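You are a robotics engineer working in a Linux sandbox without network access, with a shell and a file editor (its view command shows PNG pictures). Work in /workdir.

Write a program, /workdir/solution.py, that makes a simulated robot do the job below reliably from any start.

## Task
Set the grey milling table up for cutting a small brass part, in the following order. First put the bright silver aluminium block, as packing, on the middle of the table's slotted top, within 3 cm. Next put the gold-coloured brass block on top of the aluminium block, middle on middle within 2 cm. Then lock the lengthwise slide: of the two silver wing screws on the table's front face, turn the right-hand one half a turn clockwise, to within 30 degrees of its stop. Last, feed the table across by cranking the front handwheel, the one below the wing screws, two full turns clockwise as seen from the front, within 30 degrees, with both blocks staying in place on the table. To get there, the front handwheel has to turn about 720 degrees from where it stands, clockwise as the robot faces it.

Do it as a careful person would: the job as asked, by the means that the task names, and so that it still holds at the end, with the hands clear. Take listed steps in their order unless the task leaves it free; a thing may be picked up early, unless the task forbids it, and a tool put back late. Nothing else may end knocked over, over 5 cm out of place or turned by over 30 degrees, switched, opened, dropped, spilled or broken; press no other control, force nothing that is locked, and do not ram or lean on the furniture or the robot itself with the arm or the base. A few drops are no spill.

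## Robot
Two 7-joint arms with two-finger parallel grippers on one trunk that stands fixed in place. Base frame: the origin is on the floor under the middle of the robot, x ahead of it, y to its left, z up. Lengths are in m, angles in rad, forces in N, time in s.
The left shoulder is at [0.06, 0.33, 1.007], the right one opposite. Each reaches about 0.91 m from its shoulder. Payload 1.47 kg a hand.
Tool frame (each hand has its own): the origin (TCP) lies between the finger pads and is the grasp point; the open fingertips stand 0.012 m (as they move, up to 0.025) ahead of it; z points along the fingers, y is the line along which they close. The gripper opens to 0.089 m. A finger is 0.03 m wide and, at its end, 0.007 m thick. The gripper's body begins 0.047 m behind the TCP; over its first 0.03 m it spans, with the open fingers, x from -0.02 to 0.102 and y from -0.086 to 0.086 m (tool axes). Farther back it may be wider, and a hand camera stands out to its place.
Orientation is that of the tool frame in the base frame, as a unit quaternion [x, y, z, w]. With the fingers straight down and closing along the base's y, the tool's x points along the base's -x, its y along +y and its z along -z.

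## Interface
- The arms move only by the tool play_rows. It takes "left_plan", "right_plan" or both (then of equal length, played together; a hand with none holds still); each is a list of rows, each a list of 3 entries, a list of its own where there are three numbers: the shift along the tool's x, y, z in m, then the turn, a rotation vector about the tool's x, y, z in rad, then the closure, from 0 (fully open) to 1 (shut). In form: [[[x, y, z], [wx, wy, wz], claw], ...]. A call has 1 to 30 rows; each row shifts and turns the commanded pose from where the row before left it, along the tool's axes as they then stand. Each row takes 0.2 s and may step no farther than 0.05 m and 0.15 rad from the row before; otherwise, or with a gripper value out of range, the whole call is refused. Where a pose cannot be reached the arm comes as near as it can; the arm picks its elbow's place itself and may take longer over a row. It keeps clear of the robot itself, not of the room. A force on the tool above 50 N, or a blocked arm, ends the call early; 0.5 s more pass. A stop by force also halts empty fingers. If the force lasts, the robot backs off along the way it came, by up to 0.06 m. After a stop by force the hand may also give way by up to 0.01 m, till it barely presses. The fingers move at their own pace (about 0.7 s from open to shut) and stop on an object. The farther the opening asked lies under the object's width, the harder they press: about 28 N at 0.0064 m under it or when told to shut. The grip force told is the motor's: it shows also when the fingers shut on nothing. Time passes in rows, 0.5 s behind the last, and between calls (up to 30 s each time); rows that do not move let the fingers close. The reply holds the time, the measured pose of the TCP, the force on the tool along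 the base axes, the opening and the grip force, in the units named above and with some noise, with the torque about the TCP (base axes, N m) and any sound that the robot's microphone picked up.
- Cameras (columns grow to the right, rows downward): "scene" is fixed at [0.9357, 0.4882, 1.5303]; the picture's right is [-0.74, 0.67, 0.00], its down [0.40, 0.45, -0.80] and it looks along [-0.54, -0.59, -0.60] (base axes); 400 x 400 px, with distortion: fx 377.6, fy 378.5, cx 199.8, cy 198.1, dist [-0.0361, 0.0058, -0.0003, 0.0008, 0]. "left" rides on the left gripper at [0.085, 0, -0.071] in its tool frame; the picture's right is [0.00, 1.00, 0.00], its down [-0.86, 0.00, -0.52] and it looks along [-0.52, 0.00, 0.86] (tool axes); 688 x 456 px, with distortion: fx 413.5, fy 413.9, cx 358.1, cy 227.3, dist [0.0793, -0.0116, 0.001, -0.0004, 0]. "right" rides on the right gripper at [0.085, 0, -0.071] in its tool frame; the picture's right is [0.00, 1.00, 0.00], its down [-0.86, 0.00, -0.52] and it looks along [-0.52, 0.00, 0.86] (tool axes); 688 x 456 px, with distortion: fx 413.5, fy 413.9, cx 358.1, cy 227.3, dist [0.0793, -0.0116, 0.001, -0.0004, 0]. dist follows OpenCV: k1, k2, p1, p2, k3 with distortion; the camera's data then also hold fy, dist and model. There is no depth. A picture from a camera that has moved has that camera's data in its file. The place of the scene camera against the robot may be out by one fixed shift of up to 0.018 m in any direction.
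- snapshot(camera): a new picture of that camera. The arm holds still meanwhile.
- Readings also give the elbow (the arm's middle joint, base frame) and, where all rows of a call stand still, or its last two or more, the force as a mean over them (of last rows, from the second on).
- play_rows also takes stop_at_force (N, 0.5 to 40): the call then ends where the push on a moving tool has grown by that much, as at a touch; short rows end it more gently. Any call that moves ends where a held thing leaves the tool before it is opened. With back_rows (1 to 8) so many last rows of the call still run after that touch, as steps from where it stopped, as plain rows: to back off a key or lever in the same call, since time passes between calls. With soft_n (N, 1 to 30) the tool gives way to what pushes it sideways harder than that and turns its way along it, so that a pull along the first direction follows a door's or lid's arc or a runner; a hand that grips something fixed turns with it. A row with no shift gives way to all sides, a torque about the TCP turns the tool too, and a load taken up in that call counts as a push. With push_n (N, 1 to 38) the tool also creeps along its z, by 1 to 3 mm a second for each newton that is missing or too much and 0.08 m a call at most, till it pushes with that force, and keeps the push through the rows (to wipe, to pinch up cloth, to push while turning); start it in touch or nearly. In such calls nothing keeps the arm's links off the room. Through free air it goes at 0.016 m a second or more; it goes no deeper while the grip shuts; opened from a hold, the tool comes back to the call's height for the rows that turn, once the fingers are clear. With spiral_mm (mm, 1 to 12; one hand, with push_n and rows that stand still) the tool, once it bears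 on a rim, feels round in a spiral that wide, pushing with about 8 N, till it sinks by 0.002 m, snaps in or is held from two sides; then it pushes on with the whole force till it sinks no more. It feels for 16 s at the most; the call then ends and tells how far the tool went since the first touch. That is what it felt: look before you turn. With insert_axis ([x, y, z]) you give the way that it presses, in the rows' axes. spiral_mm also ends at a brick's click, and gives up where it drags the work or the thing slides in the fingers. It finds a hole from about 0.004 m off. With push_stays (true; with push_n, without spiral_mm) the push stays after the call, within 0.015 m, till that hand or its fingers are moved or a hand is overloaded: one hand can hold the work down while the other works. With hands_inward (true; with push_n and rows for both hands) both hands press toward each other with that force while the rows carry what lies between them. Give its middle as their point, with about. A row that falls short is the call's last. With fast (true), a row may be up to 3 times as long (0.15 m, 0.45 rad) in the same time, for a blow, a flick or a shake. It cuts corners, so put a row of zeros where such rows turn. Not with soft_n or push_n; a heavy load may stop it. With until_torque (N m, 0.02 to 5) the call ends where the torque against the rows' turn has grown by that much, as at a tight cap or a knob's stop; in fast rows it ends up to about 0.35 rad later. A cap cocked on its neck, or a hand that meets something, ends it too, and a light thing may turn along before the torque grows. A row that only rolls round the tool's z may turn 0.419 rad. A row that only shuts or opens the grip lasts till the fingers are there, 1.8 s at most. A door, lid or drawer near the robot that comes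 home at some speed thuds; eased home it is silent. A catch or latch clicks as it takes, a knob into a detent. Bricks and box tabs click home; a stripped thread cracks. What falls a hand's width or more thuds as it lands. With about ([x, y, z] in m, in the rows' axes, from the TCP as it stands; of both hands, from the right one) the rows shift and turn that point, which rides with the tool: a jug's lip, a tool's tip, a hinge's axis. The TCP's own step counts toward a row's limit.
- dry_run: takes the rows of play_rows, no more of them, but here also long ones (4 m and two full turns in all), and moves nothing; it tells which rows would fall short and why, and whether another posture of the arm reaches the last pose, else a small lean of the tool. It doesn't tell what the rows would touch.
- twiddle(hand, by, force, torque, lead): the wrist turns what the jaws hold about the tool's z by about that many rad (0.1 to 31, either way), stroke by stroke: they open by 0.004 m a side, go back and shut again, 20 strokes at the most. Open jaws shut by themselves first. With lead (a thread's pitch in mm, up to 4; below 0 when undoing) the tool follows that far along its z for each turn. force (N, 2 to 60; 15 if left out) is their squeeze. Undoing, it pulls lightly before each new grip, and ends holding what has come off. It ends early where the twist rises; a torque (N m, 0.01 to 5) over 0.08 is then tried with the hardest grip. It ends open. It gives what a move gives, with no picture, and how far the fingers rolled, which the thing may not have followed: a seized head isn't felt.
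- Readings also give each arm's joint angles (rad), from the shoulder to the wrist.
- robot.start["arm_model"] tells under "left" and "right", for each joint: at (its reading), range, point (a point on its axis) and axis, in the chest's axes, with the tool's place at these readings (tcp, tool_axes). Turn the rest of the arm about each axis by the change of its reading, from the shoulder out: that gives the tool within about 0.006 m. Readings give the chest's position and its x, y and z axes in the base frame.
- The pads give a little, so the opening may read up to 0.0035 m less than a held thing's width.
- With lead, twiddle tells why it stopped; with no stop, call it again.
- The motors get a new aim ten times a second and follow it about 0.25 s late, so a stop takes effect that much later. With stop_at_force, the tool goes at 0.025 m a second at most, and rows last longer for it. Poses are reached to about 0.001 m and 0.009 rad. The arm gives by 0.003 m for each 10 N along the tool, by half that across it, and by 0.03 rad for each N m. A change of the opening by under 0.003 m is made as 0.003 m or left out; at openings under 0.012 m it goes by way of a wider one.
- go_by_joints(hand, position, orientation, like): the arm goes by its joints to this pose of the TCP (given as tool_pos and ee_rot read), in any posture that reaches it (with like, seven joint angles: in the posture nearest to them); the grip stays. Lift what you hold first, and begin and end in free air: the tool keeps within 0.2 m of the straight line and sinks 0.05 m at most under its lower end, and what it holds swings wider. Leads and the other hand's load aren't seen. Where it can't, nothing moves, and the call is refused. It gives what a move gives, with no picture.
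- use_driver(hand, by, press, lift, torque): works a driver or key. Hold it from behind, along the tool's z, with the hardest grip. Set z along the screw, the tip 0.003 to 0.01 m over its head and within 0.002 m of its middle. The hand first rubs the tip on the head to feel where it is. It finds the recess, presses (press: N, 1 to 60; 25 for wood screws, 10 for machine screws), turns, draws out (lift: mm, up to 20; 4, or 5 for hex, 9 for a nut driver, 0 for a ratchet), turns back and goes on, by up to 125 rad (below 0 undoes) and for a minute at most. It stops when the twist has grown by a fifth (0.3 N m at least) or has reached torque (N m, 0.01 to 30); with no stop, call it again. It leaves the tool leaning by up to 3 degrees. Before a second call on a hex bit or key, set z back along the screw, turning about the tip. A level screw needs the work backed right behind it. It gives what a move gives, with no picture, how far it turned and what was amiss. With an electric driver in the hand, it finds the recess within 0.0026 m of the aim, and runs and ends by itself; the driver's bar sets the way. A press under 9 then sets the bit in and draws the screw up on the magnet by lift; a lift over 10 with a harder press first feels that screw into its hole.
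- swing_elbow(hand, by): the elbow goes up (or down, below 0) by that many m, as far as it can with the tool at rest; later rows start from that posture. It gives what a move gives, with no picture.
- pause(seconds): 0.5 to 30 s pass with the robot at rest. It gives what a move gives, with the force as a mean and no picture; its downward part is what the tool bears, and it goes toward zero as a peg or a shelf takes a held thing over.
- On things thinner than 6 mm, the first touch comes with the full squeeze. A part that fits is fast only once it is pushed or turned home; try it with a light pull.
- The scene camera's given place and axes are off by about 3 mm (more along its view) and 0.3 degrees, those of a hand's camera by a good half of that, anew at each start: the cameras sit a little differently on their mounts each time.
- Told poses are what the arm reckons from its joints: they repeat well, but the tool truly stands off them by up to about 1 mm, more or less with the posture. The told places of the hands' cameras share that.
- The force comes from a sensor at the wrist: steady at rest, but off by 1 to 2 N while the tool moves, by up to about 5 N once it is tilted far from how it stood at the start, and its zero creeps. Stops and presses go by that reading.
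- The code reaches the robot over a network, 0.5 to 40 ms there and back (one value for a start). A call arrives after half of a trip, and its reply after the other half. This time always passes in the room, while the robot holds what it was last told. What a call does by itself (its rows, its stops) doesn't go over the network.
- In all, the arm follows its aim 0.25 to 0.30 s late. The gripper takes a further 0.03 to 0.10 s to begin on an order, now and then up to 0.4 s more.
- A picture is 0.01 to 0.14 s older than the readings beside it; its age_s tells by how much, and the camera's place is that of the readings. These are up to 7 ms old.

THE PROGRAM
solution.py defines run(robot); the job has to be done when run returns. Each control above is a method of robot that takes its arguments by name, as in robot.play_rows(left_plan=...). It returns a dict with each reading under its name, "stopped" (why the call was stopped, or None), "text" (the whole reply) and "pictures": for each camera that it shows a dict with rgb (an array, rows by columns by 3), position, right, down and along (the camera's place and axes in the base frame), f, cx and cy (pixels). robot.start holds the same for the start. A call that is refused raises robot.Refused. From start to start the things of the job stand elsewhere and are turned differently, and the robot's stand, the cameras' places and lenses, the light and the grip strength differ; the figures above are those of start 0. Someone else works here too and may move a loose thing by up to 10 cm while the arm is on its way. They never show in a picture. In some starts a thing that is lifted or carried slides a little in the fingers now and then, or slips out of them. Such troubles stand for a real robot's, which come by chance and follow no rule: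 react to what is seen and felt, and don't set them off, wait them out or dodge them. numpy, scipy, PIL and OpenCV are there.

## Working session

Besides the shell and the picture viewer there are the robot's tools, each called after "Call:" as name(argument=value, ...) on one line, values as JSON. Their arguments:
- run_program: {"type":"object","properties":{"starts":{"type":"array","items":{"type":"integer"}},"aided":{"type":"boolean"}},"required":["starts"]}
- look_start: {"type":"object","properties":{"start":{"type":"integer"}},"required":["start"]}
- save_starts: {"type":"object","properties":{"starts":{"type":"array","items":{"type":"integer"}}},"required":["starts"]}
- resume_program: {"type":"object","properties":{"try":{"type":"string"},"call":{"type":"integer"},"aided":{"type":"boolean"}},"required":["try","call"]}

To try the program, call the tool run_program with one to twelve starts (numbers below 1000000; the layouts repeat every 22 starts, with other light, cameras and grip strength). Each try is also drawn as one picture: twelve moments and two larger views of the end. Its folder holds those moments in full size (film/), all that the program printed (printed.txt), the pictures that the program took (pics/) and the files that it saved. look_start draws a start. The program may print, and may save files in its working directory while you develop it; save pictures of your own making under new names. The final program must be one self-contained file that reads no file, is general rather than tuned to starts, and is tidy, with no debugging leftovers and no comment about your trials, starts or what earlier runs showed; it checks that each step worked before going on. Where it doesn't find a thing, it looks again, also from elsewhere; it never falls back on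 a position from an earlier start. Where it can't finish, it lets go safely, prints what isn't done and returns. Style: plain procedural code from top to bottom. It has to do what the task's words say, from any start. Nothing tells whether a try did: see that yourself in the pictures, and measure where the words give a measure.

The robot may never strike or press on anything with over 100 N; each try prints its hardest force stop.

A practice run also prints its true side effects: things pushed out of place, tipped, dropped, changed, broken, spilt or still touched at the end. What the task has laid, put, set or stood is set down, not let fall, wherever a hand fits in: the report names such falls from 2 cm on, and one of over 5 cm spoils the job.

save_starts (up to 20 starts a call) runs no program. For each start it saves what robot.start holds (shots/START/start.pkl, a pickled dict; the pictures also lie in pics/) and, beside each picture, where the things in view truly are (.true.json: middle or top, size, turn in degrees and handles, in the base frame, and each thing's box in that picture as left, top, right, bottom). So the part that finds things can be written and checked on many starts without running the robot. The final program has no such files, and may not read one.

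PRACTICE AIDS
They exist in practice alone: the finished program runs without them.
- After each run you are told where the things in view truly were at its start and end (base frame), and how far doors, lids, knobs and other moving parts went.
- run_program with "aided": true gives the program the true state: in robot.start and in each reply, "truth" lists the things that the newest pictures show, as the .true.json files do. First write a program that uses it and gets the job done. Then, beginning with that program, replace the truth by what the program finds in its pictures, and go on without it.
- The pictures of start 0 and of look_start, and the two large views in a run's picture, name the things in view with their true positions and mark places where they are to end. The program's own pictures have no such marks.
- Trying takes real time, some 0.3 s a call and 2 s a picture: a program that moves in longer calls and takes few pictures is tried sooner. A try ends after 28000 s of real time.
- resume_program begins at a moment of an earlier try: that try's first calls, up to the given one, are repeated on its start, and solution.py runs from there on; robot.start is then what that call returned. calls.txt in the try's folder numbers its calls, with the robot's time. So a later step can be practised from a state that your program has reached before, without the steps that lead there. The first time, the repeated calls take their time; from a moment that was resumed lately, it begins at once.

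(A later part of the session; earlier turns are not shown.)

```bash
cd /workdir; cat dev/part2.py; cat dev/shim.py
```

```text
# ---------------------------------------------------------------- moving

def leaning(yaw, tilt):
    """The fingers point down, tilted towards the direction yaw, with the camera on top."""
    return turned(Z, yaw) @ turned(Y, -tilt) @ np.diag([1.0, -1.0, -1.0])


def coned(slant, roll):
    """The fingers point at the machine's front, slanted off its normal; the hand lies towards spoke(roll)."""
    sine, cosine = np.sin(np.radians(slant)), np.cos(np.radians(slant))
    ahead, top = cosine * X - sine * spoke(roll), sine * X + cosine * spoke(roll)
    return np.stack([top, np.cross(ahead, top), ahead], 1)


def facing(target, rotation, distance):
    """The pose from which the hand's camera has the target at this distance."""
    return target - rotation @ (CAMERA + distance * SIGHT), rotation


def drawn_back(pose, distance):
    return pose[0] - distance * pose[1][:, 2], pose[1]


def raised(pose, height):
    return pose[0] + height * Z, pose[1]


def bearing(hand, point):
    """The direction from the hand's shoulder to the point."""
    offset = point - SHOULDERS[hand]
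    return np.degrees(np.arctan2(offset[1], offset[0]))


def pose_of(job, hand):
    return pose_in(job["readings"], hand)


def width_of(job, hand):
    return job["readings"][hand + "_gripper_width"]


def play(job, hand, rows, **options):
    """Play rows of (shift, turn) with the hand's present opening; False if they were stopped."""
    claw = float(np.clip(1 - job["opening"][hand] / FULL_OPENING, 0, 1))
    plan = [[list(map(float, shift)), list(map(float, turn)), claw] for shift, turn in rows]
    for first in range(0, len(plan), 30):
        job["readings"] = job["robot"].play_rows(**{hand + "_plan": plan[first:first + 30]}, **options)
        if job["readings"]["stopped"]:
            return False
    return True


def move(job, hand, poses, start=None, step=0.04, swing=0.13, **options):
    """Go through the poses in straight lines; False if stopped. A hand under load stands off its
    commanded pose, so there the caller gives that pose as start."""
    position, rotation = start or pose_of(job, hand)
    rows = []
    for goal, orientation in poses:
        turn = Rotation.from_matrix(rotation.T @ orientation).as_rotvec()
        count = int(max(np.linalg.norm(goal - position) / step, np.linalg.norm(turn) / swing)) + 1
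        for _ in range(count):
            rows.append((rotation.T @ (goal - position) / count, turn / count))
            rotation = rotation @ Rotation.from_rotvec(turn / count).as_matrix()
        position = goal
    return play(job, hand, rows, **options)


def is_at(job, hand, pose, tolerance):
    position, rotation = pose_of(job, hand)
    return (np.linalg.norm(position - pose[0]) < tolerance
            and Rotation.from_matrix(rotation.T @ pose[1]).magnitude() < 0.06)


def go(job, hand, poses):
    """A move through free air; True if the hand got there."""
    if not move(job, hand, poses):
        raise RuntimeError(f"the {hand} arm was stopped on its way: {job['readings']['stopped']}")
    return is_at(job, hand, poses[-1], 0.01)


def travel(job, hand, pose):
    """Go to the pose by way of a height that clears the machine and the blocks on it."""
    height = job["machine"][hand][2] + 0.11
    here = pose_of(job, hand)
    over = [raised(end, height - end[0][2]) for end in (here, pose) if end[0][2] < height - 0.005]
    return go(job, hand, over + [pose])


def line_up(job, hand, pose):
    """Take out what error is left at a pose."""
    for _ in range(2):
        if not is_at(job, hand, pose, 0.0007):
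            go(job, hand, [pose])


def set_fingers(job, hand, opening):
    """Open or shut the fingers where the hand stands; returns the opening that they reach."""
    job["opening"][hand] = opening
    play(job, hand, [(np.zeros(3), np.zeros(3))] * 2)
    return width_of(job, hand)


def back_out(job, hand, opening, distance):
    set_fingers(job, hand, opening)
    move(job, hand, [drawn_back(pose_of(job, hand), distance)], step=0.015)


def look(job, hand):
    """A new view, as the camera's nominal place on its mount gives it."""
    picture = job["robot"].snapshot(camera=hand)["pictures"][hand]
    return make_view(hand, picture, job["readings"])


def corrected(job, views):
    return [remounted(view, job["mount"][view["hand"]]) for view in views]


def look_from(job, hand, poses):
    job["opening"][hand] = FULL_OPENING
    views = []
    for pose in poses:
        travel(job, hand, pose)
        views.append(look(job, hand))
    return views


def update_machine(job, hand, views, slack=1e-5):
    """Measure the machine anew from one hand's views; True if its edges were found."""
    machine, mount, share = fit_machine(views, job["machine"][hand], job["mount"][hand], slack)
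    if share > 0.6:
        job["machine"][hand], job["mount"][hand] = machine, mount
    return share > 0.6


def park(job, hand):
    travel(job, hand, (PARKING[hand], leaning(0, 40)))


def ready_hands(job):
    """Part the hands and roll each the way its wrist allows, so that its camera is on top."""
    for hand, side in (("left", 1), ("right", -1)):
        halfway = PARKING[hand] * [1, 0.75, 1], leaning(-90 * side, 0)
        if not go(job, hand, [halfway, (PARKING[hand], leaning(0, 40))]):
            raise RuntimeError(f"the {hand} hand could not turn round")


def find_machine(job, first_views):
    """Find the machine, and set the right camera's error on its mount against it."""
    views = list(first_views.values())
    for place, yaw in (([0.42, -0.10, 1.20], 10), ([0.36, -0.25, 1.27], 0), ([0.36, 0.05, 1.27], 25)):
        go(job, "right", [(np.array(place), leaning(yaw, 55))])
        views.append(look(job, "right"))
        job["machine"]["right"] = guess_machine(views)
        own = [view for view in views if view["hand"] == "right"]
        if update_machine(job, "right", own, 0.001):
            own += look_from(job, "right", table_poses(job["machine"]["right"]))
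            if update_machine(job, "right", own, 0.001):
                job["machine"]["left"] = job["machine"]["right"]
                return
    raise RuntimeError("the milling table was not found")


# ---------------------------------------------------------------- stacking the blocks

def table_poses(machine):
    yaw = bearing("right", machine[:3])
    return [facing(machine[:3], leaning(yaw - 25, 48), 0.30), facing(machine[:3], leaning(yaw + 12, 62), 0.27)]


def survey(job, area):
    """Two views of an area ("table", or a place along the bench in front of the machine), kept until
    a block is touched, and spots on the surfaces that it holds."""
    machine = job["machine"]["right"]
    if area == "table":
        poses, spots = table_poses(machine), [machine[:3]]
    else:
        spots = [on_foot(machine, [-0.19, area, BENCH_TOP]), on_foot(machine, [-0.12, area, BOARD_TOP])]
        poses = [facing(spots[0], leaning(-5, 36), 0.34), facing(spots[0], leaning(28, 52), 0.36)]
    if area not in job["surveys"]:
        views = look_from(job, "right", poses)
        if area == "table":
            update_machine(job, "right", views)
        job["surveys"][area] = corrected(job, views)
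    return job["surveys"][area], spots


def search_area(job, area):
    """Note which blocks an area holds. The brass one comes first, as it may lie on the other."""
    views, spots = survey(job, area)
    stacked = [spots[0] + BLOCKS["aluminium"][2] * Z] if area == "table" else []
    brass = find_block(views, "brass", stacked + spots, 0.20)
    aluminium = find_block(without(views, brass) if brass else views, "aluminium", spots, 0.20)
    for block in (brass, aluminium):
        if block:
            job["blocks"][block["name"]] = dict(block, area=area)


def locate(job, name, areas):
    """The block as last seen; if that is not known, look through the areas, and then all round."""
    for area in areas + [a for a in ("table", -0.19, 0.02, -0.38, 0.20) if a not in areas]:
        if name not in job["blocks"] and area not in job["surveys"]:
            search_area(job, area)
    if name not in job["blocks"]:
        raise RuntimeError(f"the {name} block was not found")
    return job["blocks"][name]


def foot_of(block):
    return block["centre"] - block["size"][2] / 2 * Z


def clearance(job, block, pose, opening):
    """The least distance of the hand from the machine and the other block, on its way in to the pose."""
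    boxes = HAND_BOXES + [np.multiply(box, [1, side, 1]) for box in finger_boxes(opening) for side in (1, -1)]
    hand = np.vstack([box_points(*box, 5) for box in boxes]) @ pose[1].T
    points = np.vstack([drawn_back(pose, distance)[0] + hand for distance in (0, 0.015, 0.03, 0.05, 0.07)])
    machine = job["machine"]["right"]
    solids = [(on_table(machine, np.add(low, high) / 2), machine[3], np.subtract(high, low)) for low, high in SOLIDS]
    solids += [(b["centre"], b["yaw"], b["size"]) for b in job["blocks"].values() if b["name"] != block["name"]]
    gaps = [np.max(np.abs((points - centre) @ turned(Z, yaw)) - size / 2, 1).min() for centre, yaw, size in solids]
    return min(gaps)


def holding_pose(foot, yaw, width, shift):
    """The hand's pose when it holds a block that stands at foot; its pads end just above that level."""
    rotation = leaning(yaw, 45)
    lowest = rotation @ [-0.016, 0, tip_length(width)]
    return foot + 0.004 * Z + shift * turned(Z, yaw) @ X - lowest, rotation


def choose_grasp(job, block):
    """The best way to take the block that is not known to fail."""
    options = []
    for quarter, shift, margin in itertools.product(range(4), (0.0, -0.008), (0.022, 0.010)):
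        yaw, width = wrapped(block["yaw"] + 90 * quarter), block["size"][1 - quarter % 2]
        awkward = abs(yaw - bearing("right", block["centre"]))
        if awkward < 75:
            grasp = {"yaw": yaw, "width": width, "shift": shift, "opening": width + margin}
            grasp["pose"] = holding_pose(foot_of(block), yaw, width, shift)
            crowding = max(0.0, 0.0035 - clearance(job, block, grasp["pose"], grasp["opening"]))
            failures = sum(np.linalg.norm(grasp["pose"][0] - position) < 0.006 and abs(opening - grasp["opening"]) < 0.005
                           for position, opening in job["failed_grasps"])
            cost = (awkward / 45) ** 2 + 25 * width - 40 * shift - 40 * margin + 800 * crowding + 3 * failures
            options.append((cost, grasp))
    return min(options, key=lambda option: option[0])[1]


def pick_up(job, block):
    """Take hold of the block after a last look from close by; the grasp, or None if it came to nothing."""
    name = block["name"]
    grasp = choose_grasp(job, block)
    for _ in range(4):
        job["opening"]["right"] = grasp["opening"]
        hover = drawn_back(grasp["pose"], 0.075)
        reached = go(job, "right", [hover]) if is_at(job, "right", hover, 0.03) else travel(job, "right", hover)
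        views = corrected(job, [look(job, "right")])
        seen = refine_block(views, block, 0.002)
        if seen["score"] < LIKELY:
            seen = find_block(views, name, [foot_of(block)], 0.12)
        if not seen or not reached:
            break
        block, grasp = seen, choose_grasp(job, seen)
        if is_at(job, "right", drawn_back(grasp["pose"], 0.075), 0.005):
            job["opening"]["right"] = grasp["opening"]
            if (move(job, "right", [drawn_back(grasp["pose"], 0.06), grasp["pose"]], step=0.005, stop_at_force=8)
                    and abs(set_fingers(job, "right", 0.0) - grasp["width"]) < 0.004):
                return dict(grasp, origin=foot_of(block))
            back_out(job, "right", grasp["opening"], 0.07)
            break
    job["failed_grasps"].append((grasp["pose"][0], grasp["opening"]))
    return None


def still_holds(job, grasp):
    return abs(width_of(job, "right") - grasp["width"]) < 0.005


def carry(job, grasp, pose):
    """Lift what the hand holds, bring it above the pose and down to it; False if it was lost."""
    here = pose_of(job, "right")
    height = max(here[0][2] + 0.02, pose[0][2], job["machine"]["right"][2] + 0.07)
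    move(job, "right", [raised(here, height - here[0][2]), raised(pose, height - pose[0][2]), pose], step=0.025)
    if still_holds(job, grasp) and not is_at(job, "right", pose, 0.012):
        raise RuntimeError("a block could not be carried to its place")
    return still_holds(job, grasp)


def set_down(job, grasp, foot, yaw):
    """Bring the block over foot, lower it until it bears, and let go."""
    pose = holding_pose(foot, yaw, grasp["width"], grasp["shift"])
    if not carry(job, grasp, raised(pose, 0.03)):
        return
    if move(job, "right", [raised(pose, 0.008)], step=0.004, stop_at_force=5):
        move(job, "right", [raised(pose, -0.006)], step=0.0015, stop_at_force=4)
    set_fingers(job, "right", grasp["opening"])
    go(job, "right", [raised(drawn_back(pose_of(job, "right"), 0.03), 0.03)])


def transfer(job, block, onto):
    """Move a block to the middle of the table (onto is None) or of the block onto."""
    grasp = pick_up(job, block)
    job["surveys"].clear()
    job["blocks"].clear()
    if not grasp:
        return
    goal = foot_of(onto) + onto["size"][2] * Z if onto else job["machine"]["right"][:3]
    yaw = bearing("right", goal)
    if onto:
        short = goal + 0.035 * Z - 0.12 * turned(Z, yaw) @ X
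        if not carry(job, grasp, holding_pose(short, yaw, grasp["width"], grasp["shift"])):
            return
        if refine_block(corrected(job, [look(job, "right")]), onto, 0.001)["score"] < LIKELY:
            goal, yaw = grasp["origin"], grasp["yaw"]
    set_down(job, grasp, goal, yaw)


def apart(a, b):
    return np.linalg.norm((a - b)[:2])


def stack_blocks(job, areas):
    """Look, and move one block at a time, until both are seen to lie as asked."""
    for attempt in range(12):
        aluminium = locate(job, "aluminium", areas)
        middle = job["machine"]["right"][:3]
        brass = job["blocks"].get("brass")
        rest = foot_of(aluminium) + aluminium["size"][2] * Z
        laden = brass and abs(foot_of(brass)[2] - rest[2]) < 0.004 and apart(brass["centre"], rest) < 0.04
        if apart(rest, middle) > (0.025 if laden else 0.015) or abs(foot_of(aluminium)[2] - middle[2]) > 0.004:
            transfer(job, aluminium, None)
        elif laden and apart(brass["centre"], rest) < 0.013:
            print(f"Blocks stacked: aluminium {1000 * apart(rest, middle):.0f} mm off the table's middle, "
                  f"brass {1000 * apart(brass['centre'], rest):.0f} mm off the aluminium's.")
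            return
        else:
            transfer(job, locate(job, "brass", []), aluminium)
        areas = ["table"]
    raise RuntimeError("the blocks could not be stacked")


# ---------------------------------------------------------------- the wing screw

def screw_poses(machine):
    """Where the left camera sees the screw from the right and from the front."""
    frame = turned(Z, machine[3])
    return [facing(on_saddle(machine, SCREW + [-0.02, 0.02, 0]), frame @ coned(40, 135), 0.21),
            facing(on_saddle(machine, SCREW + [-0.02, 0.02, 0]), frame @ leaning(0, 76), 0.22)]


def look_at_screw(job):
    views = []
    for pose in screw_poses(job["machine"]["left"]):
        go(job, "left", [pose])
        views.append(look(job, "left"))
    return views


def screw_angle(job, views):
    angle, score = wing_angle(corrected(job, views), job["machine"]["left"])
    if score < 0.55:
        angle, score = wing_angle(corrected(job, views + look_at_screw(job)), job["machine"]["left"])
    if score < 0.55:
        raise RuntimeError("the wings of the right screw were not found")
    return angle


def at_screw(machine, roll, slant, depth, aside):
    """The pose with the fingertips this far before the saddle and aside from the screw's axis."""
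    rotation = turned(Z, machine[3]) @ coned(slant, roll)
    return drawn_back((on_saddle(machine, SCREW - depth * X + aside * spoke(roll)), rotation), 0.025)


def stroke(job, wings, last_roll):
    """One grip and turn of the screw, whose wings stand at that angle. The wheel keeps the hand out of
    the left side, so level wings are taken by their tips, and others by their flats, which bear more."""
    machine = job["machine"]["left"]
    by_tips = wings < 28
    if by_tips:
        hold, first_roll, last_roll, opening = (42, 0.016, 0.0), max(wings + 85, 78), 128, 0.044
    else:
        hold, first_roll = (34, 0.013, -0.005), np.clip(wings + 5, 82, 150)
        opening = 0.022 + 0.018 * abs(np.sin(np.radians(first_roll - wings)))
    pose = at_screw(machine, first_roll, *hold)
    job["opening"]["left"] = opening
    go(job, "left", [drawn_back(pose, 0.045), drawn_back(pose, 0.03)])
    line_up(job, "left", drawn_back(pose, 0.03))
    if move(job, "left", [pose], step=0.004, stop_at_force=10):
        width = set_fingers(job, "left", 0.0)
        if width > 0.016:
            last_roll = 128
        if width > 0.002 and last_roll > first_roll:
            path = [at_screw(machine, roll, *hold) for roll in np.linspace(first_roll, last_roll, 26)[1:]]
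            if move(job, "left", path, start=pose, stop_at_force=30) and width < 0.016:
                move(job, "left", [at_screw(machine, last_roll - back, *hold) for back in (5, 10, 14)], start=path[-1])
        opening = width_of(job, "left") + 0.007
    back_out(job, "left", opening, 0.045)


def lock_slide(job, first_view):
    """Turn the right wing screw clockwise, stroke by stroke, until it is seen to be near its stop."""
    machine = job["machine"]["left"]
    above = facing(on_saddle(machine, SCREW + [0.02, 0.04, 0]), leaning(machine[3], 36), 0.30)
    views = look_from(job, "left", [above]) + look_at_screw(job)
    if not update_machine(job, "left", [first_view] + views, 0.001):
        raise RuntimeError("the machine's front was not found by the left camera")
    first = wrapped(screw_angle(job, views) - 70, 180) + 70
    done = 0.0
    for attempt in range(5):
        stroke(job, wrapped(first + done - 70, 180) + 70, min(178 + 3 * attempt, first + 200))
        views = look_at_screw(job)
        done += wrapped(screw_angle(job, views) - first - done - 70, 180) + 70
        update_machine(job, "left", views)
        if done >= (158 if attempt < 3 else 153):
            print(f"Right wing screw turned by {done:.0f} degrees.")
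            return
    raise RuntimeError(f"the right wing screw turned by only {done:.0f} degrees")


# ---------------------------------------------------------------- the handwheel

def grip_angle(job):
    """Where the crank's grip stands, from views from above and from the front."""
    machine = job["machine"]["left"]
    views = []
    for tilts, distance in (((30, 68), 0.22), ((42, 56), 0.27)):
        job["opening"]["left"] = FULL_OPENING
        for tilt in tilts:
            go(job, "left", [facing(on_foot(machine, CRANK), leaning(machine[3], tilt), distance)])
            views.append(look(job, "left"))
        angle, score = crank_angle(corrected(job, views), machine)
        if score > 0.45:
            return angle
    raise RuntimeError("the crank of the front wheel was not found")


def at_crank(machine, angle):
    return drawn_back((on_foot(machine, CRANK + CRANK_RADIUS * spoke(angle)), leaning(machine[3], 48)), 0.008)


def wind(job, angle, by):
    """Take the crank's grip at this angle and turn the wheel by so much; how far the hand got with it."""
    machine = job["machine"]["left"]
    pose = at_crank(machine, angle)
    job["opening"]["left"] = 0.036
    go(job, "left", [raised(drawn_back(pose, 0.06), 0.03), drawn_back(pose, 0.04)])
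    line_up(job, "left", drawn_back(pose, 0.04))
    done = 0.0
    if move(job, "left", [pose], step=0.005, stop_at_force=10):
        set_fingers(job, "left", 0.0)
        while abs(by - done) > 0.1 and abs(width_of(job, "left") - 2 * GRIP_RADIUS) < 0.004:
            part = np.clip(by - done, -120, 120)
            path = [at_crank(machine, angle + done + turn) for turn in np.linspace(0, part, 15)[1:]]
            if not move(job, "left", path, start=pose, stop_at_force=30):
                break
            pose, done = path[-1], done + part
    back_out(job, "left", 0.036, 0.07)
    return done


def feed_across(job):
    """Crank the front wheel two turns clockwise, and make up what the pictures show to be missing."""
    first = grip_angle(job)
    done = 0.0
    for _ in range(4):
        done += wind(job, first + done, 720 - done)
        done += wrapped(grip_angle(job) - first - done)
        if abs(done - 720) < 12:
            print(f"Front wheel turned by {done:.0f} degrees.")
            job["machine"]["right"] = job["machine"]["right"] + FEED * np.array([1, 0, 0, 0, -1, 0])
            return
    raise RuntimeError(f"the front wheel turned by {done:.0f} degrees instead of 720")


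# ---------------------------------------------------------------- the job

def let_go(job):
    """Set down or release whatever a hand still holds, and lift the hands clear."""
    for hand in ("left", "right"):
        if job["opening"][hand] == 0.0:
            if hand == "right" and width_of(job, hand) > 0.005:
                move(job, hand, [raised(pose_of(job, hand), -0.2)], step=0.004, stop_at_force=5)
            back_out(job, hand, width_of(job, hand) + 0.008, 0.045)
        here = pose_of(job, hand)
        if here[0][2] < PARKING[hand][2] - 0.05:
            move(job, hand, [raised(here, 0.1)], step=0.02)


def run(robot):
    job = {"robot": robot, "readings": robot.start, "machine": {}, "surveys": {}, "blocks": {}, "failed_grasps": [],
           "opening": {"left": FULL_OPENING, "right": FULL_OPENING},
           "mount": {"left": np.zeros(6), "right": np.zeros(6)}}
    first_views = {hand: make_view(hand, robot.start["pictures"][hand], robot.start) for hand in ("left", "right")}
    to_do = ["stack the blocks", "lock the slide", "feed the table across", "check the blocks"]
    try:
        ready_hands(job)
        find_machine(job, first_views)
        stack_blocks(job, [-0.19])
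        to_do.pop(0)
        park(job, "right")
        lock_slide(job, first_views["left"])
        to_do.pop(0)
        feed_across(job)
        to_do.pop(0)
        park(job, "left")
        job["surveys"].clear()
        job["blocks"].clear()
        stack_blocks(job, ["table"])
        park(job, "right")
    except (RuntimeError, robot.Refused) as trouble:
        print(f"Stopped: {trouble}. Not done: {', '.join(to_do)}.")
        let_go(job)


# ---- development logging
import time as _time, pickle as _pickle
_LOG=open('log.txt','w'); _T={}
def _log(*a): print(*a,file=_LOG,flush=True)
def _short(x):
    if isinstance(x,dict) and 'centre' in x:
        t=_T.get(x['name']+' block'); e='' if t is None else f" TRUE e{np.round((x['centre']-t['centre'])*1e3,1).tolist()} tilt {t.get('tilt')}"
        return f"{x['name']} {np.round(x['centre'],4).tolist()} yaw {x['yaw']:.0f} h {x['size'][2]} sc {x.get('score',0):.2f}"+e
    if isinstance(x,dict): return str({k:_short(v) for k,v in x.items() if k!='pose'})
    if isinstance(x,tuple): return ' '.join(_short(v) for v in x)
    if isinstance(x,(np.ndarray,float)): return str(np.round(x,4).tolist())
    return str(x)
def _wrap(n):
    f=globals()[n]
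    def g(*a,**k):
        t=_time.process_time(); r=f(*a,**k); _log('  >',n,a[1] if len(a)>1 and isinstance(a[1],str) else '',_short(r),f'({_time.process_time()-t:.1f}s)'); return r
    globals()[n]=g
for _n in ('guess_machine','fit_machine','find_block','choose_grasp','pick_up','wing_angle','crank_angle','wind'): _wrap(_n)
_refine=refine_block
def refine_block(views,block,stride=0.003):
    r=_refine(views,block,stride)
    if stride!=0.003: _log('  > refine',_short(r))
    return r
class _Proxy:
    def __init__(s,r): s.r=r; s.start=r.start; s.Refused=r.Refused; s.n=0; s.last=r.start; s.truth(r.start); s.dump=[]
    def truth(s,r):
        if isinstance(r.get('truth'),list):
            for t in r['truth']: _T[t['name']]=t
    def play_rows(s,**k):
        r=s.r.play_rows(**k); s.n+=1; s.last=r; h='left' if 'left_plan' in k else 'right'
        extra=[l for l in r['text'].split('\n') if not l.startswith(('t:','left_','right_','right joints','left joints','chest'))]
        _log(s.n,f"t{r['t']}",h[0],len(k[h+'_plan']),'p',r[h+'_tool_pos'],'F',r[h+'_contact_force'],'Tx',r[h+'_ft_torque'][0],'w',r[h+'_gripper_width'],r[h+'_grip_force'],'q',np.round(r[h+'_joint angles'],1).tolist(),r['stopped'] or '',extra or '')
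        return r
    def snapshot(s,**k):
        r=s.r.snapshot(**k); s.n+=1; s.truth(r); _log(s.n,'snap',k['camera'],{n[:6]:(t.get('now') if 'now' in t else t['centre']) for n,t in _T.items() if n in('aluminium block','brass block','right wing screw','front handwheel')} or '')
        s.dump.append((s.n,k['camera'],{a:b for a,b in s.last.items() if a not in('pictures','truth','arm_model')})); _pickle.dump(s.dump,open('snaps.pkl','wb'))
        return r
_run=run
def run(robot): _run(_Proxy(robot))
```

```bash
cd /workdir; ls runs/012_start1/pics | head -50; cat dev/common.py; cat dev/t1.py | head -40; cat dev/mont.py; grep -E "find_block|refine" runs/012_start1/log.txt | sed -n 12,60p | cut -c1-150
```

```text
000_left.json
000_left.png
000_right.json
000_right.png
000_scene.json
000_scene.png
006_right.json
006_right.png
009_right.json
009_right.png
011_right.json
011_right.png
014_right.json
014_right.png
016_right.json
016_right.png
019_right.json
019_right.png
030_right.json
030_right.png
032_right.json
032_right.png
036_right.json
036_right.png
038_right.json
038_right.png
041_right.json
041_right.png
046_right.json
046_right.png
054_right.json
054_right.png
057_right.json
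057_right.png
060_right.json
060_right.png
062_right.json
062_right.png
064_right.json
064_right.png
072_right.json
072_right.png
074_right.json
074_right.png
077_right.json
077_right.png
079_right.json
079_right.png
081_right.json
081_right.png
import pickle, json, glob, numpy as np
def load(s):
    d=pickle.load(open(f'/workdir/shots/{s}/start.pkl','rb'))
    T={}
    for c in ('scene','left','right'):
        for t in json.load(open(f'/workdir/shots/{s}/pics/000_{c}.true.json'))['things']:
            T.setdefault(t['name'],t)
    return d,T
import cv2
from PIL import Image
def loadpic(path):
    p=json.load(open(path.replace('.png','.json')))
    p={k:(np.array(v) if isinstance(v,list) else v) for k,v in p.items()}
    p['rgb']=np.array(Image.open(path).convert('RGB')); return p
def project(pic,P):
    P=np.asarray(P,float); d=P-pic['position']
    z=d@pic['along']; x=d@pic['right']/z; y=d@pic['down']/z
    k1,k2,p1,p2,k3=pic['dist']; r2=x*x+y*y; s=1+r2*(k1+r2*(k2+r2*k3))
    u=x*s+2*p1*x*y+p2*(r2+2*x*x); v=y*s+p1*(r2+2*y*y)+2*p2*x*y
    return np.stack([pic['f']*u+pic['cx'],pic['fy']*v+pic['cy']],-1)
def ortho(pic,o,eu,ev,ur,vr,res,grid=0.01):
    us=np.arange(ur[0],ur[1],res*np.sign(ur[1]-ur[0])); vs=np.arange(vr[0],vr[1],res*np.sign(vr[1]-vr[0]))
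    P=np.array(o)+us[None,:,None]*np.array(eu)+vs[:,None,None]*np.array(ev)
    uv=project(pic,P).astype(np.float32)
    im=cv2.remap(pic['rgb'],uv[...,0],uv[...,1],cv2.INTER_CUBIC)
    if grid:
        ov=im.copy()
        for k in range(int(np.ceil(min(ur)/grid)),int(max(ur)/grid)+1):
            c=int(round(abs(k*grid-ur[0])/res)); cv2.line(ov,(c,0),(c,len(vs)),(0,255,255),1)
        for k in range(int(np.ceil(min(vr)/grid)),int(max(vr)/grid)+1):
            c=int(round(abs(k*grid-vr[0])/res)); cv2.line(ov,(0,c),(len(us),c),(0,255,255),1)
        im=cv2.addWeighted(im,0.75,ov,0.25,0)
        for k in range(int(np.ceil(min(ur)/grid)),int(max(ur)/grid)+1):
            c=int(round(abs(k*grid-ur[0])/res)); cv2.putText(im,f'{k*grid*1000:.0f}',(c+1,10),0,0.33,(255,255,0),1)
        for k in range(int(np.ceil(min(vr)/grid)),int(max(vr)/grid)+1):
            c=int(round(abs(k*grid-vr[0])/res)); cv2.putText(im,f'{k*grid*1000:.0f}',(1,c-1),0,0.33,(255,255,0),1)
    return im
def save(ims,path,n=1):
    w=max(i.shape[1] for i in ims); h=max(i.shape[0] for i in ims)
    W=np.zeros((h*((len(ims)+n-1)//n),w*n,3),np.uint8)
    for i,im in enumerate(ims):
        if im.ndim==2: im=np.repeat(im[...,None],3,2)
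        W[(i//n)*h:(i//n)*h+im.shape[0],(i%n)*w:(i%n)*w+im.shape[1]]=im
    Image.fromarray(W).save(path)
import sys,glob,json,time; sys.path.insert(0,'/workdir/dev')
from part1 import *
from common import loadpic,save
def getview(f,w=0.085):
    p=loadpic(f); hand='left' if 'left' in f else 'right'
    z=0.856*p['along']-0.517*p['down']; y=p['right']; R=np.stack([np.cross(y,z),y,z],1)
    return make_view(hand,p,{hand+'_tool_pos':p['position']-R@CAMERA,hand+'_ee_rot':Rotation.from_matrix(R).as_quat(),hand+'_gripper_width':w})
if __name__=='__main__':
  np.set_printoptions(precision=4,suppress=True,linewidth=200)
  ims=[]
  for run in ('010_start4','010_start17'):
    fs=sorted(glob.glob(f'/workdir/runs/{run}/pics/*_left.png'))
    W=[.0889,.085,.085,.085,.044,.0325,.04,.033,.0115,.014,.017,.085,.036,.036,.085]
    vs=[getview(f,w) for f,w in zip(fs,W)]
    t=time.time(); m=guess_machine(vs[:2]); print(m,time.time()-t)
    for sel in ([0,1],[0,1,2,3],[1,2,3],[0,1,2,3,4]):
        t=time.time(); M,e,sh=fit_machine([vs[k] for k in sel],m,np.zeros(6)); print(sel,M,e*1e3,round(sh,2),on_saddle(M,SCREW),round(time.time()-t,1))
    cv=[remounted(v,e) for v in vs]
    for sel in ([1],[2],[3],[4],[1,2,3],[6],[7],[6,7],[10],[11],[10,11]): print('wing',sel,np.round(wing_angle([cv[k] for k in sel],M),2))
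    for sel in ([0],[1],[2],[3],[12],[12,3],[0,1,2,3],[13],[14]): print('crank',sel,np.round(crank_angle([cv[k] for k in sel],M),2))
    ims+=[(vs[k]['rgb']*(0.5+0.5*vs[k]['free'][...,None])+60*(1-vs[k]['free'][...,None])).astype(np.uint8) for k in (1,4)]
  save(ims,'/workdir/view/m1.png',2)
import sys
from PIL import Image
out=sys.argv[1]; n=int(sys.argv[2]); fs=sys.argv[3:]
ims=[Image.open(f).convert('RGB') for f in fs]
w=max(i.width for i in ims); h=max(i.height for i in ims)
W=Image.new('RGB',(w*n,h*((len(ims)+n-1)//n)))
for i,im in enumerate(ims): W.paste(im,((i%n)*w,(i//n)*h))
W.save(out)
  > refine aluminium [0.6056, -0.0152, 1.0325] yaw 88 h 0.04 sc 0.43 TRUE e[-108.4, -61.2, 5.5] tilt 0
  > find_block aluminium aluminium [0.5982, -0.0268, 1.0325] yaw 90 h 0.04 sc 0.64 TRUE e[-115.8, -72.8, 5.5] tilt 0 (0.9s)
  > refine aluminium [0.5962, -0.0303, 1.0325] yaw 91 h 0.04 sc 0.61 TRUE e[-117.8, -76.3, 5.5] tilt 0
  > refine aluminium [0.5972, -0.0323, 1.0325] yaw 90 h 0.04 sc 0.57 TRUE e[-116.8, -78.3, 5.5] tilt 0
  > find_block brass brass [0.7128, 0.0452, 1.0549] yaw 30 h 0.025 sc 0.64 TRUE e[-1.2, -0.8, -0.1] tilt 0 (1.4s)
  > find_block aluminium aluminium [0.6057, -0.0182, 1.0324] yaw 89 h 0.04 sc 0.57 TRUE e[-108.3, -64.2, 5.4] tilt 0 (3.5s)
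  > refine aluminium [0.6057, -0.0217, 1.0324] yaw 91 h 0.04 sc 0.42 TRUE e[-108.3, -67.7, 5.4] tilt 0
  > find_block aluminium aluminium [0.5987, -0.0252, 1.0324] yaw 90 h 0.04 sc 0.63 TRUE e[-115.3, -71.2, 5.4] tilt 0 (0.7s)
  > refine aluminium [0.5962, -0.031, 1.0324] yaw 91 h 0.04 sc 0.59 TRUE e[-117.8, -77.0, 5.4] tilt 0
  > refine aluminium [0.5957, -0.0345, 1.0324] yaw 90 h 0.04 sc 0.60 TRUE e[-118.3, -80.5, 5.4] tilt 0
  > find_block brass brass [0.7129, 0.0449, 1.0551] yaw 30 h 0.025 sc 0.65 TRUE e[-1.1, -1.1, 0.1] tilt 0 (2.2s)
  > find_block aluminium aluminium [0.6055, -0.0192, 1.0326] yaw 90 h 0.04 sc 0.62 TRUE e[-108.5, -65.2, 5.6] tilt 0 (4.5s)
  > refine aluminium [0.6057, -0.0172, 1.0326] yaw 87 h 0.04 sc 0.44 TRUE e[-108.3, -63.2, 5.6] tilt 0
  > find_block aluminium aluminium [0.5985, -0.03, 1.0276] yaw 90 h 0.03 sc 0.63 TRUE e[-115.5, -76.0, 0.6] tilt 0 (0.6s)
  > refine aluminium [0.596, -0.0312, 1.0276] yaw 90 h 0.03 sc 0.68 TRUE e[-118.0, -77.2, 0.6] tilt 0
  > find_block brass brass [0.7137, 0.0456, 1.0551] yaw 30 h 0.025 sc 0.63 TRUE e[-0.3, -0.4, 0.1] tilt 0 (2.2s)
  > find_block aluminium aluminium [0.6058, -0.0189, 1.0326] yaw 88 h 0.04 sc 0.57 TRUE e[-108.2, -64.9, 5.6] tilt 0 (6.1s)
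  > refine aluminium [0.6053, -0.0222, 1.0326] yaw 90 h 0.04 sc 0.42 TRUE e[-108.7, -68.2, 5.6] tilt 0
  > find_block aluminium aluminium [0.5985, -0.0241, 1.0326] yaw 90 h 0.04 sc 0.63 TRUE e[-115.5, -70.1, 5.6] tilt 0 (1.2s)
  > refine aluminium [0.596, -0.0296, 1.0326] yaw 91 h 0.04 sc 0.59 TRUE e[-118.0, -75.6, 5.6] tilt 0
  > refine aluminium [0.596, -0.0336, 1.0326] yaw 93 h 0.04 sc 0.36 TRUE e[-118.0, -79.6, 5.6] tilt 0
  > find_block aluminium aluminium [0.6276, -0.0501, 1.0276] yaw 87 h 0.03 sc 0.70 TRUE e[-86.4, -96.1, 0.6] tilt 0 (0.6s)
  > refine aluminium [0.6241, -0.0436, 1.0276] yaw 90 h 0.03 sc 0.45 TRUE e[-89.9, -89.6, 0.6] tilt 0
  > find_block aluminium aluminium [0.6011, 0.0273, 1.0276] yaw 90 h 0.03 sc 0.69 TRUE e[-112.9, -18.7, 0.6] tilt 0 (0.7s)
  > find_block brass brass [0.7127, 0.0452, 1.055] yaw 30 h 0.025 sc 0.63 TRUE e[-1.3, -0.8, 0.0] tilt 0 (2.4s)
  > find_block aluminium aluminium [0.6057, -0.0152, 1.0325] yaw 90 h 0.04 sc 0.60 TRUE e[-108.3, -61.2, 5.5] tilt 0 (7.0s)
  > refine aluminium [0.6059, -0.0125, 1.0325] yaw 89 h 0.04 sc 0.44 TRUE e[-108.1, -58.5, 5.5] tilt 0
  > find_block aluminium aluminium [0.5987, -0.0275, 1.0325] yaw 90 h 0.04 sc 0.65 TRUE e[-115.3, -73.5, 5.5] tilt 0 (1.3s)
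  > refine aluminium [0.5959, -0.0317, 1.0325] yaw 90 h 0.04 sc 0.59 TRUE e[-118.1, -77.7, 5.5] tilt 0
  > refine aluminium [0.5972, -0.034, 1.0325] yaw 92 h 0.04 sc 0.39 TRUE e[-116.8, -80.0, 5.5] tilt 0
  > find_block aluminium aluminium [0.625, -0.0704, 1.0325] yaw -4 h 0.04 sc 0.65 TRUE e[-89.0, -116.4, 5.5] tilt 0 (1.4s)
  > refine aluminium [0.6195, -0.0657, 1.0325] yaw -7 h 0.04 sc 0.45 TRUE e[-94.5, -111.7, 5.5] tilt 0
  > find_block aluminium aluminium [0.6004, 0.0231, 1.0275] yaw 90 h 0.03 sc 0.65 TRUE e[-113.6, -22.9, 0.5] tilt 0 (0.8s)
  > find_block brass brass [0.7131, 0.0449, 1.055] yaw 30 h 0.025 sc 0.63 TRUE e[-0.9, -1.1, -0.0] tilt 0 (2.3s)
  > find_block aluminium aluminium [0.6057, -0.014, 1.0325] yaw 90 h 0.04 sc 0.57 TRUE e[-108.3, -60.0, 5.5] tilt 0 (7.1s)
  > refine aluminium [0.6054, -0.012, 1.0325] yaw 90 h 0.04 sc 0.42 TRUE e[-108.6, -58.0, 5.5] tilt 0
  > find_block aluminium aluminium [0.5987, -0.021, 1.0325] yaw 89 h 0.04 sc 0.62 TRUE e[-115.3, -67.0, 5.5] tilt 0 (1.6s)
  > refine aluminium [0.5964, -0.0235, 1.0325] yaw 89 h 0.04 sc 0.56 TRUE e[-117.6, -69.5, 5.5] tilt 0
  > find_block brass brass [0.713, 0.0451, 1.055] yaw 30 h 0.025 sc 0.62 TRUE e[-1.0, -0.9, 0.0] tilt 0 (13.2s)
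  > find_block aluminium aluminium [0.606, -0.0179, 1.0325] yaw 89 h 0.04 sc 0.57 TRUE e[-108.0, -63.9, 5.5] tilt 0 (7.2s)
  > refine aluminium [0.606, -0.0149, 1.0325] yaw 89 h 0.04 sc 0.42 TRUE e[-108.0, -60.9, 5.5] tilt 0
  > find_block aluminium aluminium [0.5986, -0.0253, 1.0325] yaw 90 h 0.04 sc 0.62 TRUE e[-115.4, -71.3, 5.5] tilt 0 (1.4s)
  > refine aluminium [0.5953, -0.0268, 1.0325] yaw 89 h 0.04 sc 0.52 TRUE e[-118.7, -72.8, 5.5] tilt 0
  > find_block brass brass [0.7131, 0.0449, 1.055] yaw 30 h 0.025 sc 0.65 TRUE e[-0.9, -1.1, -0.0] tilt 0 (2.8s)
  > find_block aluminium aluminium [0.6053, -0.0196, 1.0325] yaw 90 h 0.04 sc 0.61 TRUE e[-108.7, -65.6, 5.5] tilt 0 (7.6s)
  > refine aluminium [0.6055, -0.0163, 1.0325] yaw 88 h 0.04 sc 0.44 TRUE e[-108.5, -62.3, 5.5] tilt 0
  > find_block aluminium aluminium [0.5983, -0.0296, 1.0275] yaw 90 h 0.03 sc 0.63 TRUE e[-115.7, -75.6, 0.5] tilt 0 (0.7s)
  > refine aluminium [0.599, -0.0313, 1.0275] yaw 89 h 0.03 sc 0.38 TRUE e[-115.0, -77.3, 0.5] tilt 0
  > find_block aluminium aluminium [0.628, -0.0497, 1.0275] yaw 87 h 0.03 sc 0.69 TRUE e[-86.0, -95.7, 0.5] tilt 0 (0.6s)
```

```bash
cd /workdir; python dev/mont.py view/m1.png 2 runs/012_start1/pics/{014,016,030,032,046,054,057}_right.png runs/012_start1/pics/000_scene.png; cat runs/012_start1/calls.txt | head -60 | cut -c1-120
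```

```text
1 5.9 s play_rows
2 11.6 s play_rows
3 14.0 s play_rows
4 14.0 s snapshot
5 21.9 s play_rows
6 21.9 s snapshot
7 24.7 s play_rows
8 24.7 s snapshot
9 27.8 s play_rows
10 27.8 s snapshot
11 29.8 s play_rows
12 29.8 s snapshot
13 35.1 s play_rows
14 35.1 s snapshot
15 38.7 s play_rows
16 40.1 s play_rows
17 44.6 s play_rows
18 46.4 s play_rows
19 48.5 s play_rows
20 49.9 s play_rows
21 51.0 s play_rows
22 52.9 s play_rows
23 52.9 s snapshot
24 54.9 s play_rows
25 54.9 s snapshot
26 67.2 s play_rows
27 67.2 s snapshot
28 69.2 s play_rows
29 69.2 s snapshot
30 81.6 s play_rows
31 81.6 s snapshot
32 85.2 s play_rows
33 86.4 s play_rows
34 89.8 s play_rows
35 89.8 s snapshot
36 91.8 s play_rows
37 93.5 s play_rows
38 95.8 s play_rows
39 97.0 s play_rows
40 98.0 s play_rows
41 99.5 s play_rows
42 99.5 s snapshot
43 101.6 s play_rows
44 101.6 s snapshot
45 109.3 s play_rows
46 109.3 s snapshot
47 111.0 s play_rows
48 111.1 s snapshot
49 111.9 s play_rows
50 111.9 s snapshot
51 115.9 s play_rows
52 117.4 s play_rows
53 119.0 s play_rows
54 120.5 s play_rows
55 122.1 s play_rows
56 122.1 s snapshot
57 124.2 s play_rows
58 124.2 s snapshot
59 131.3 s play_rows
60 131.3 s snapshot
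```

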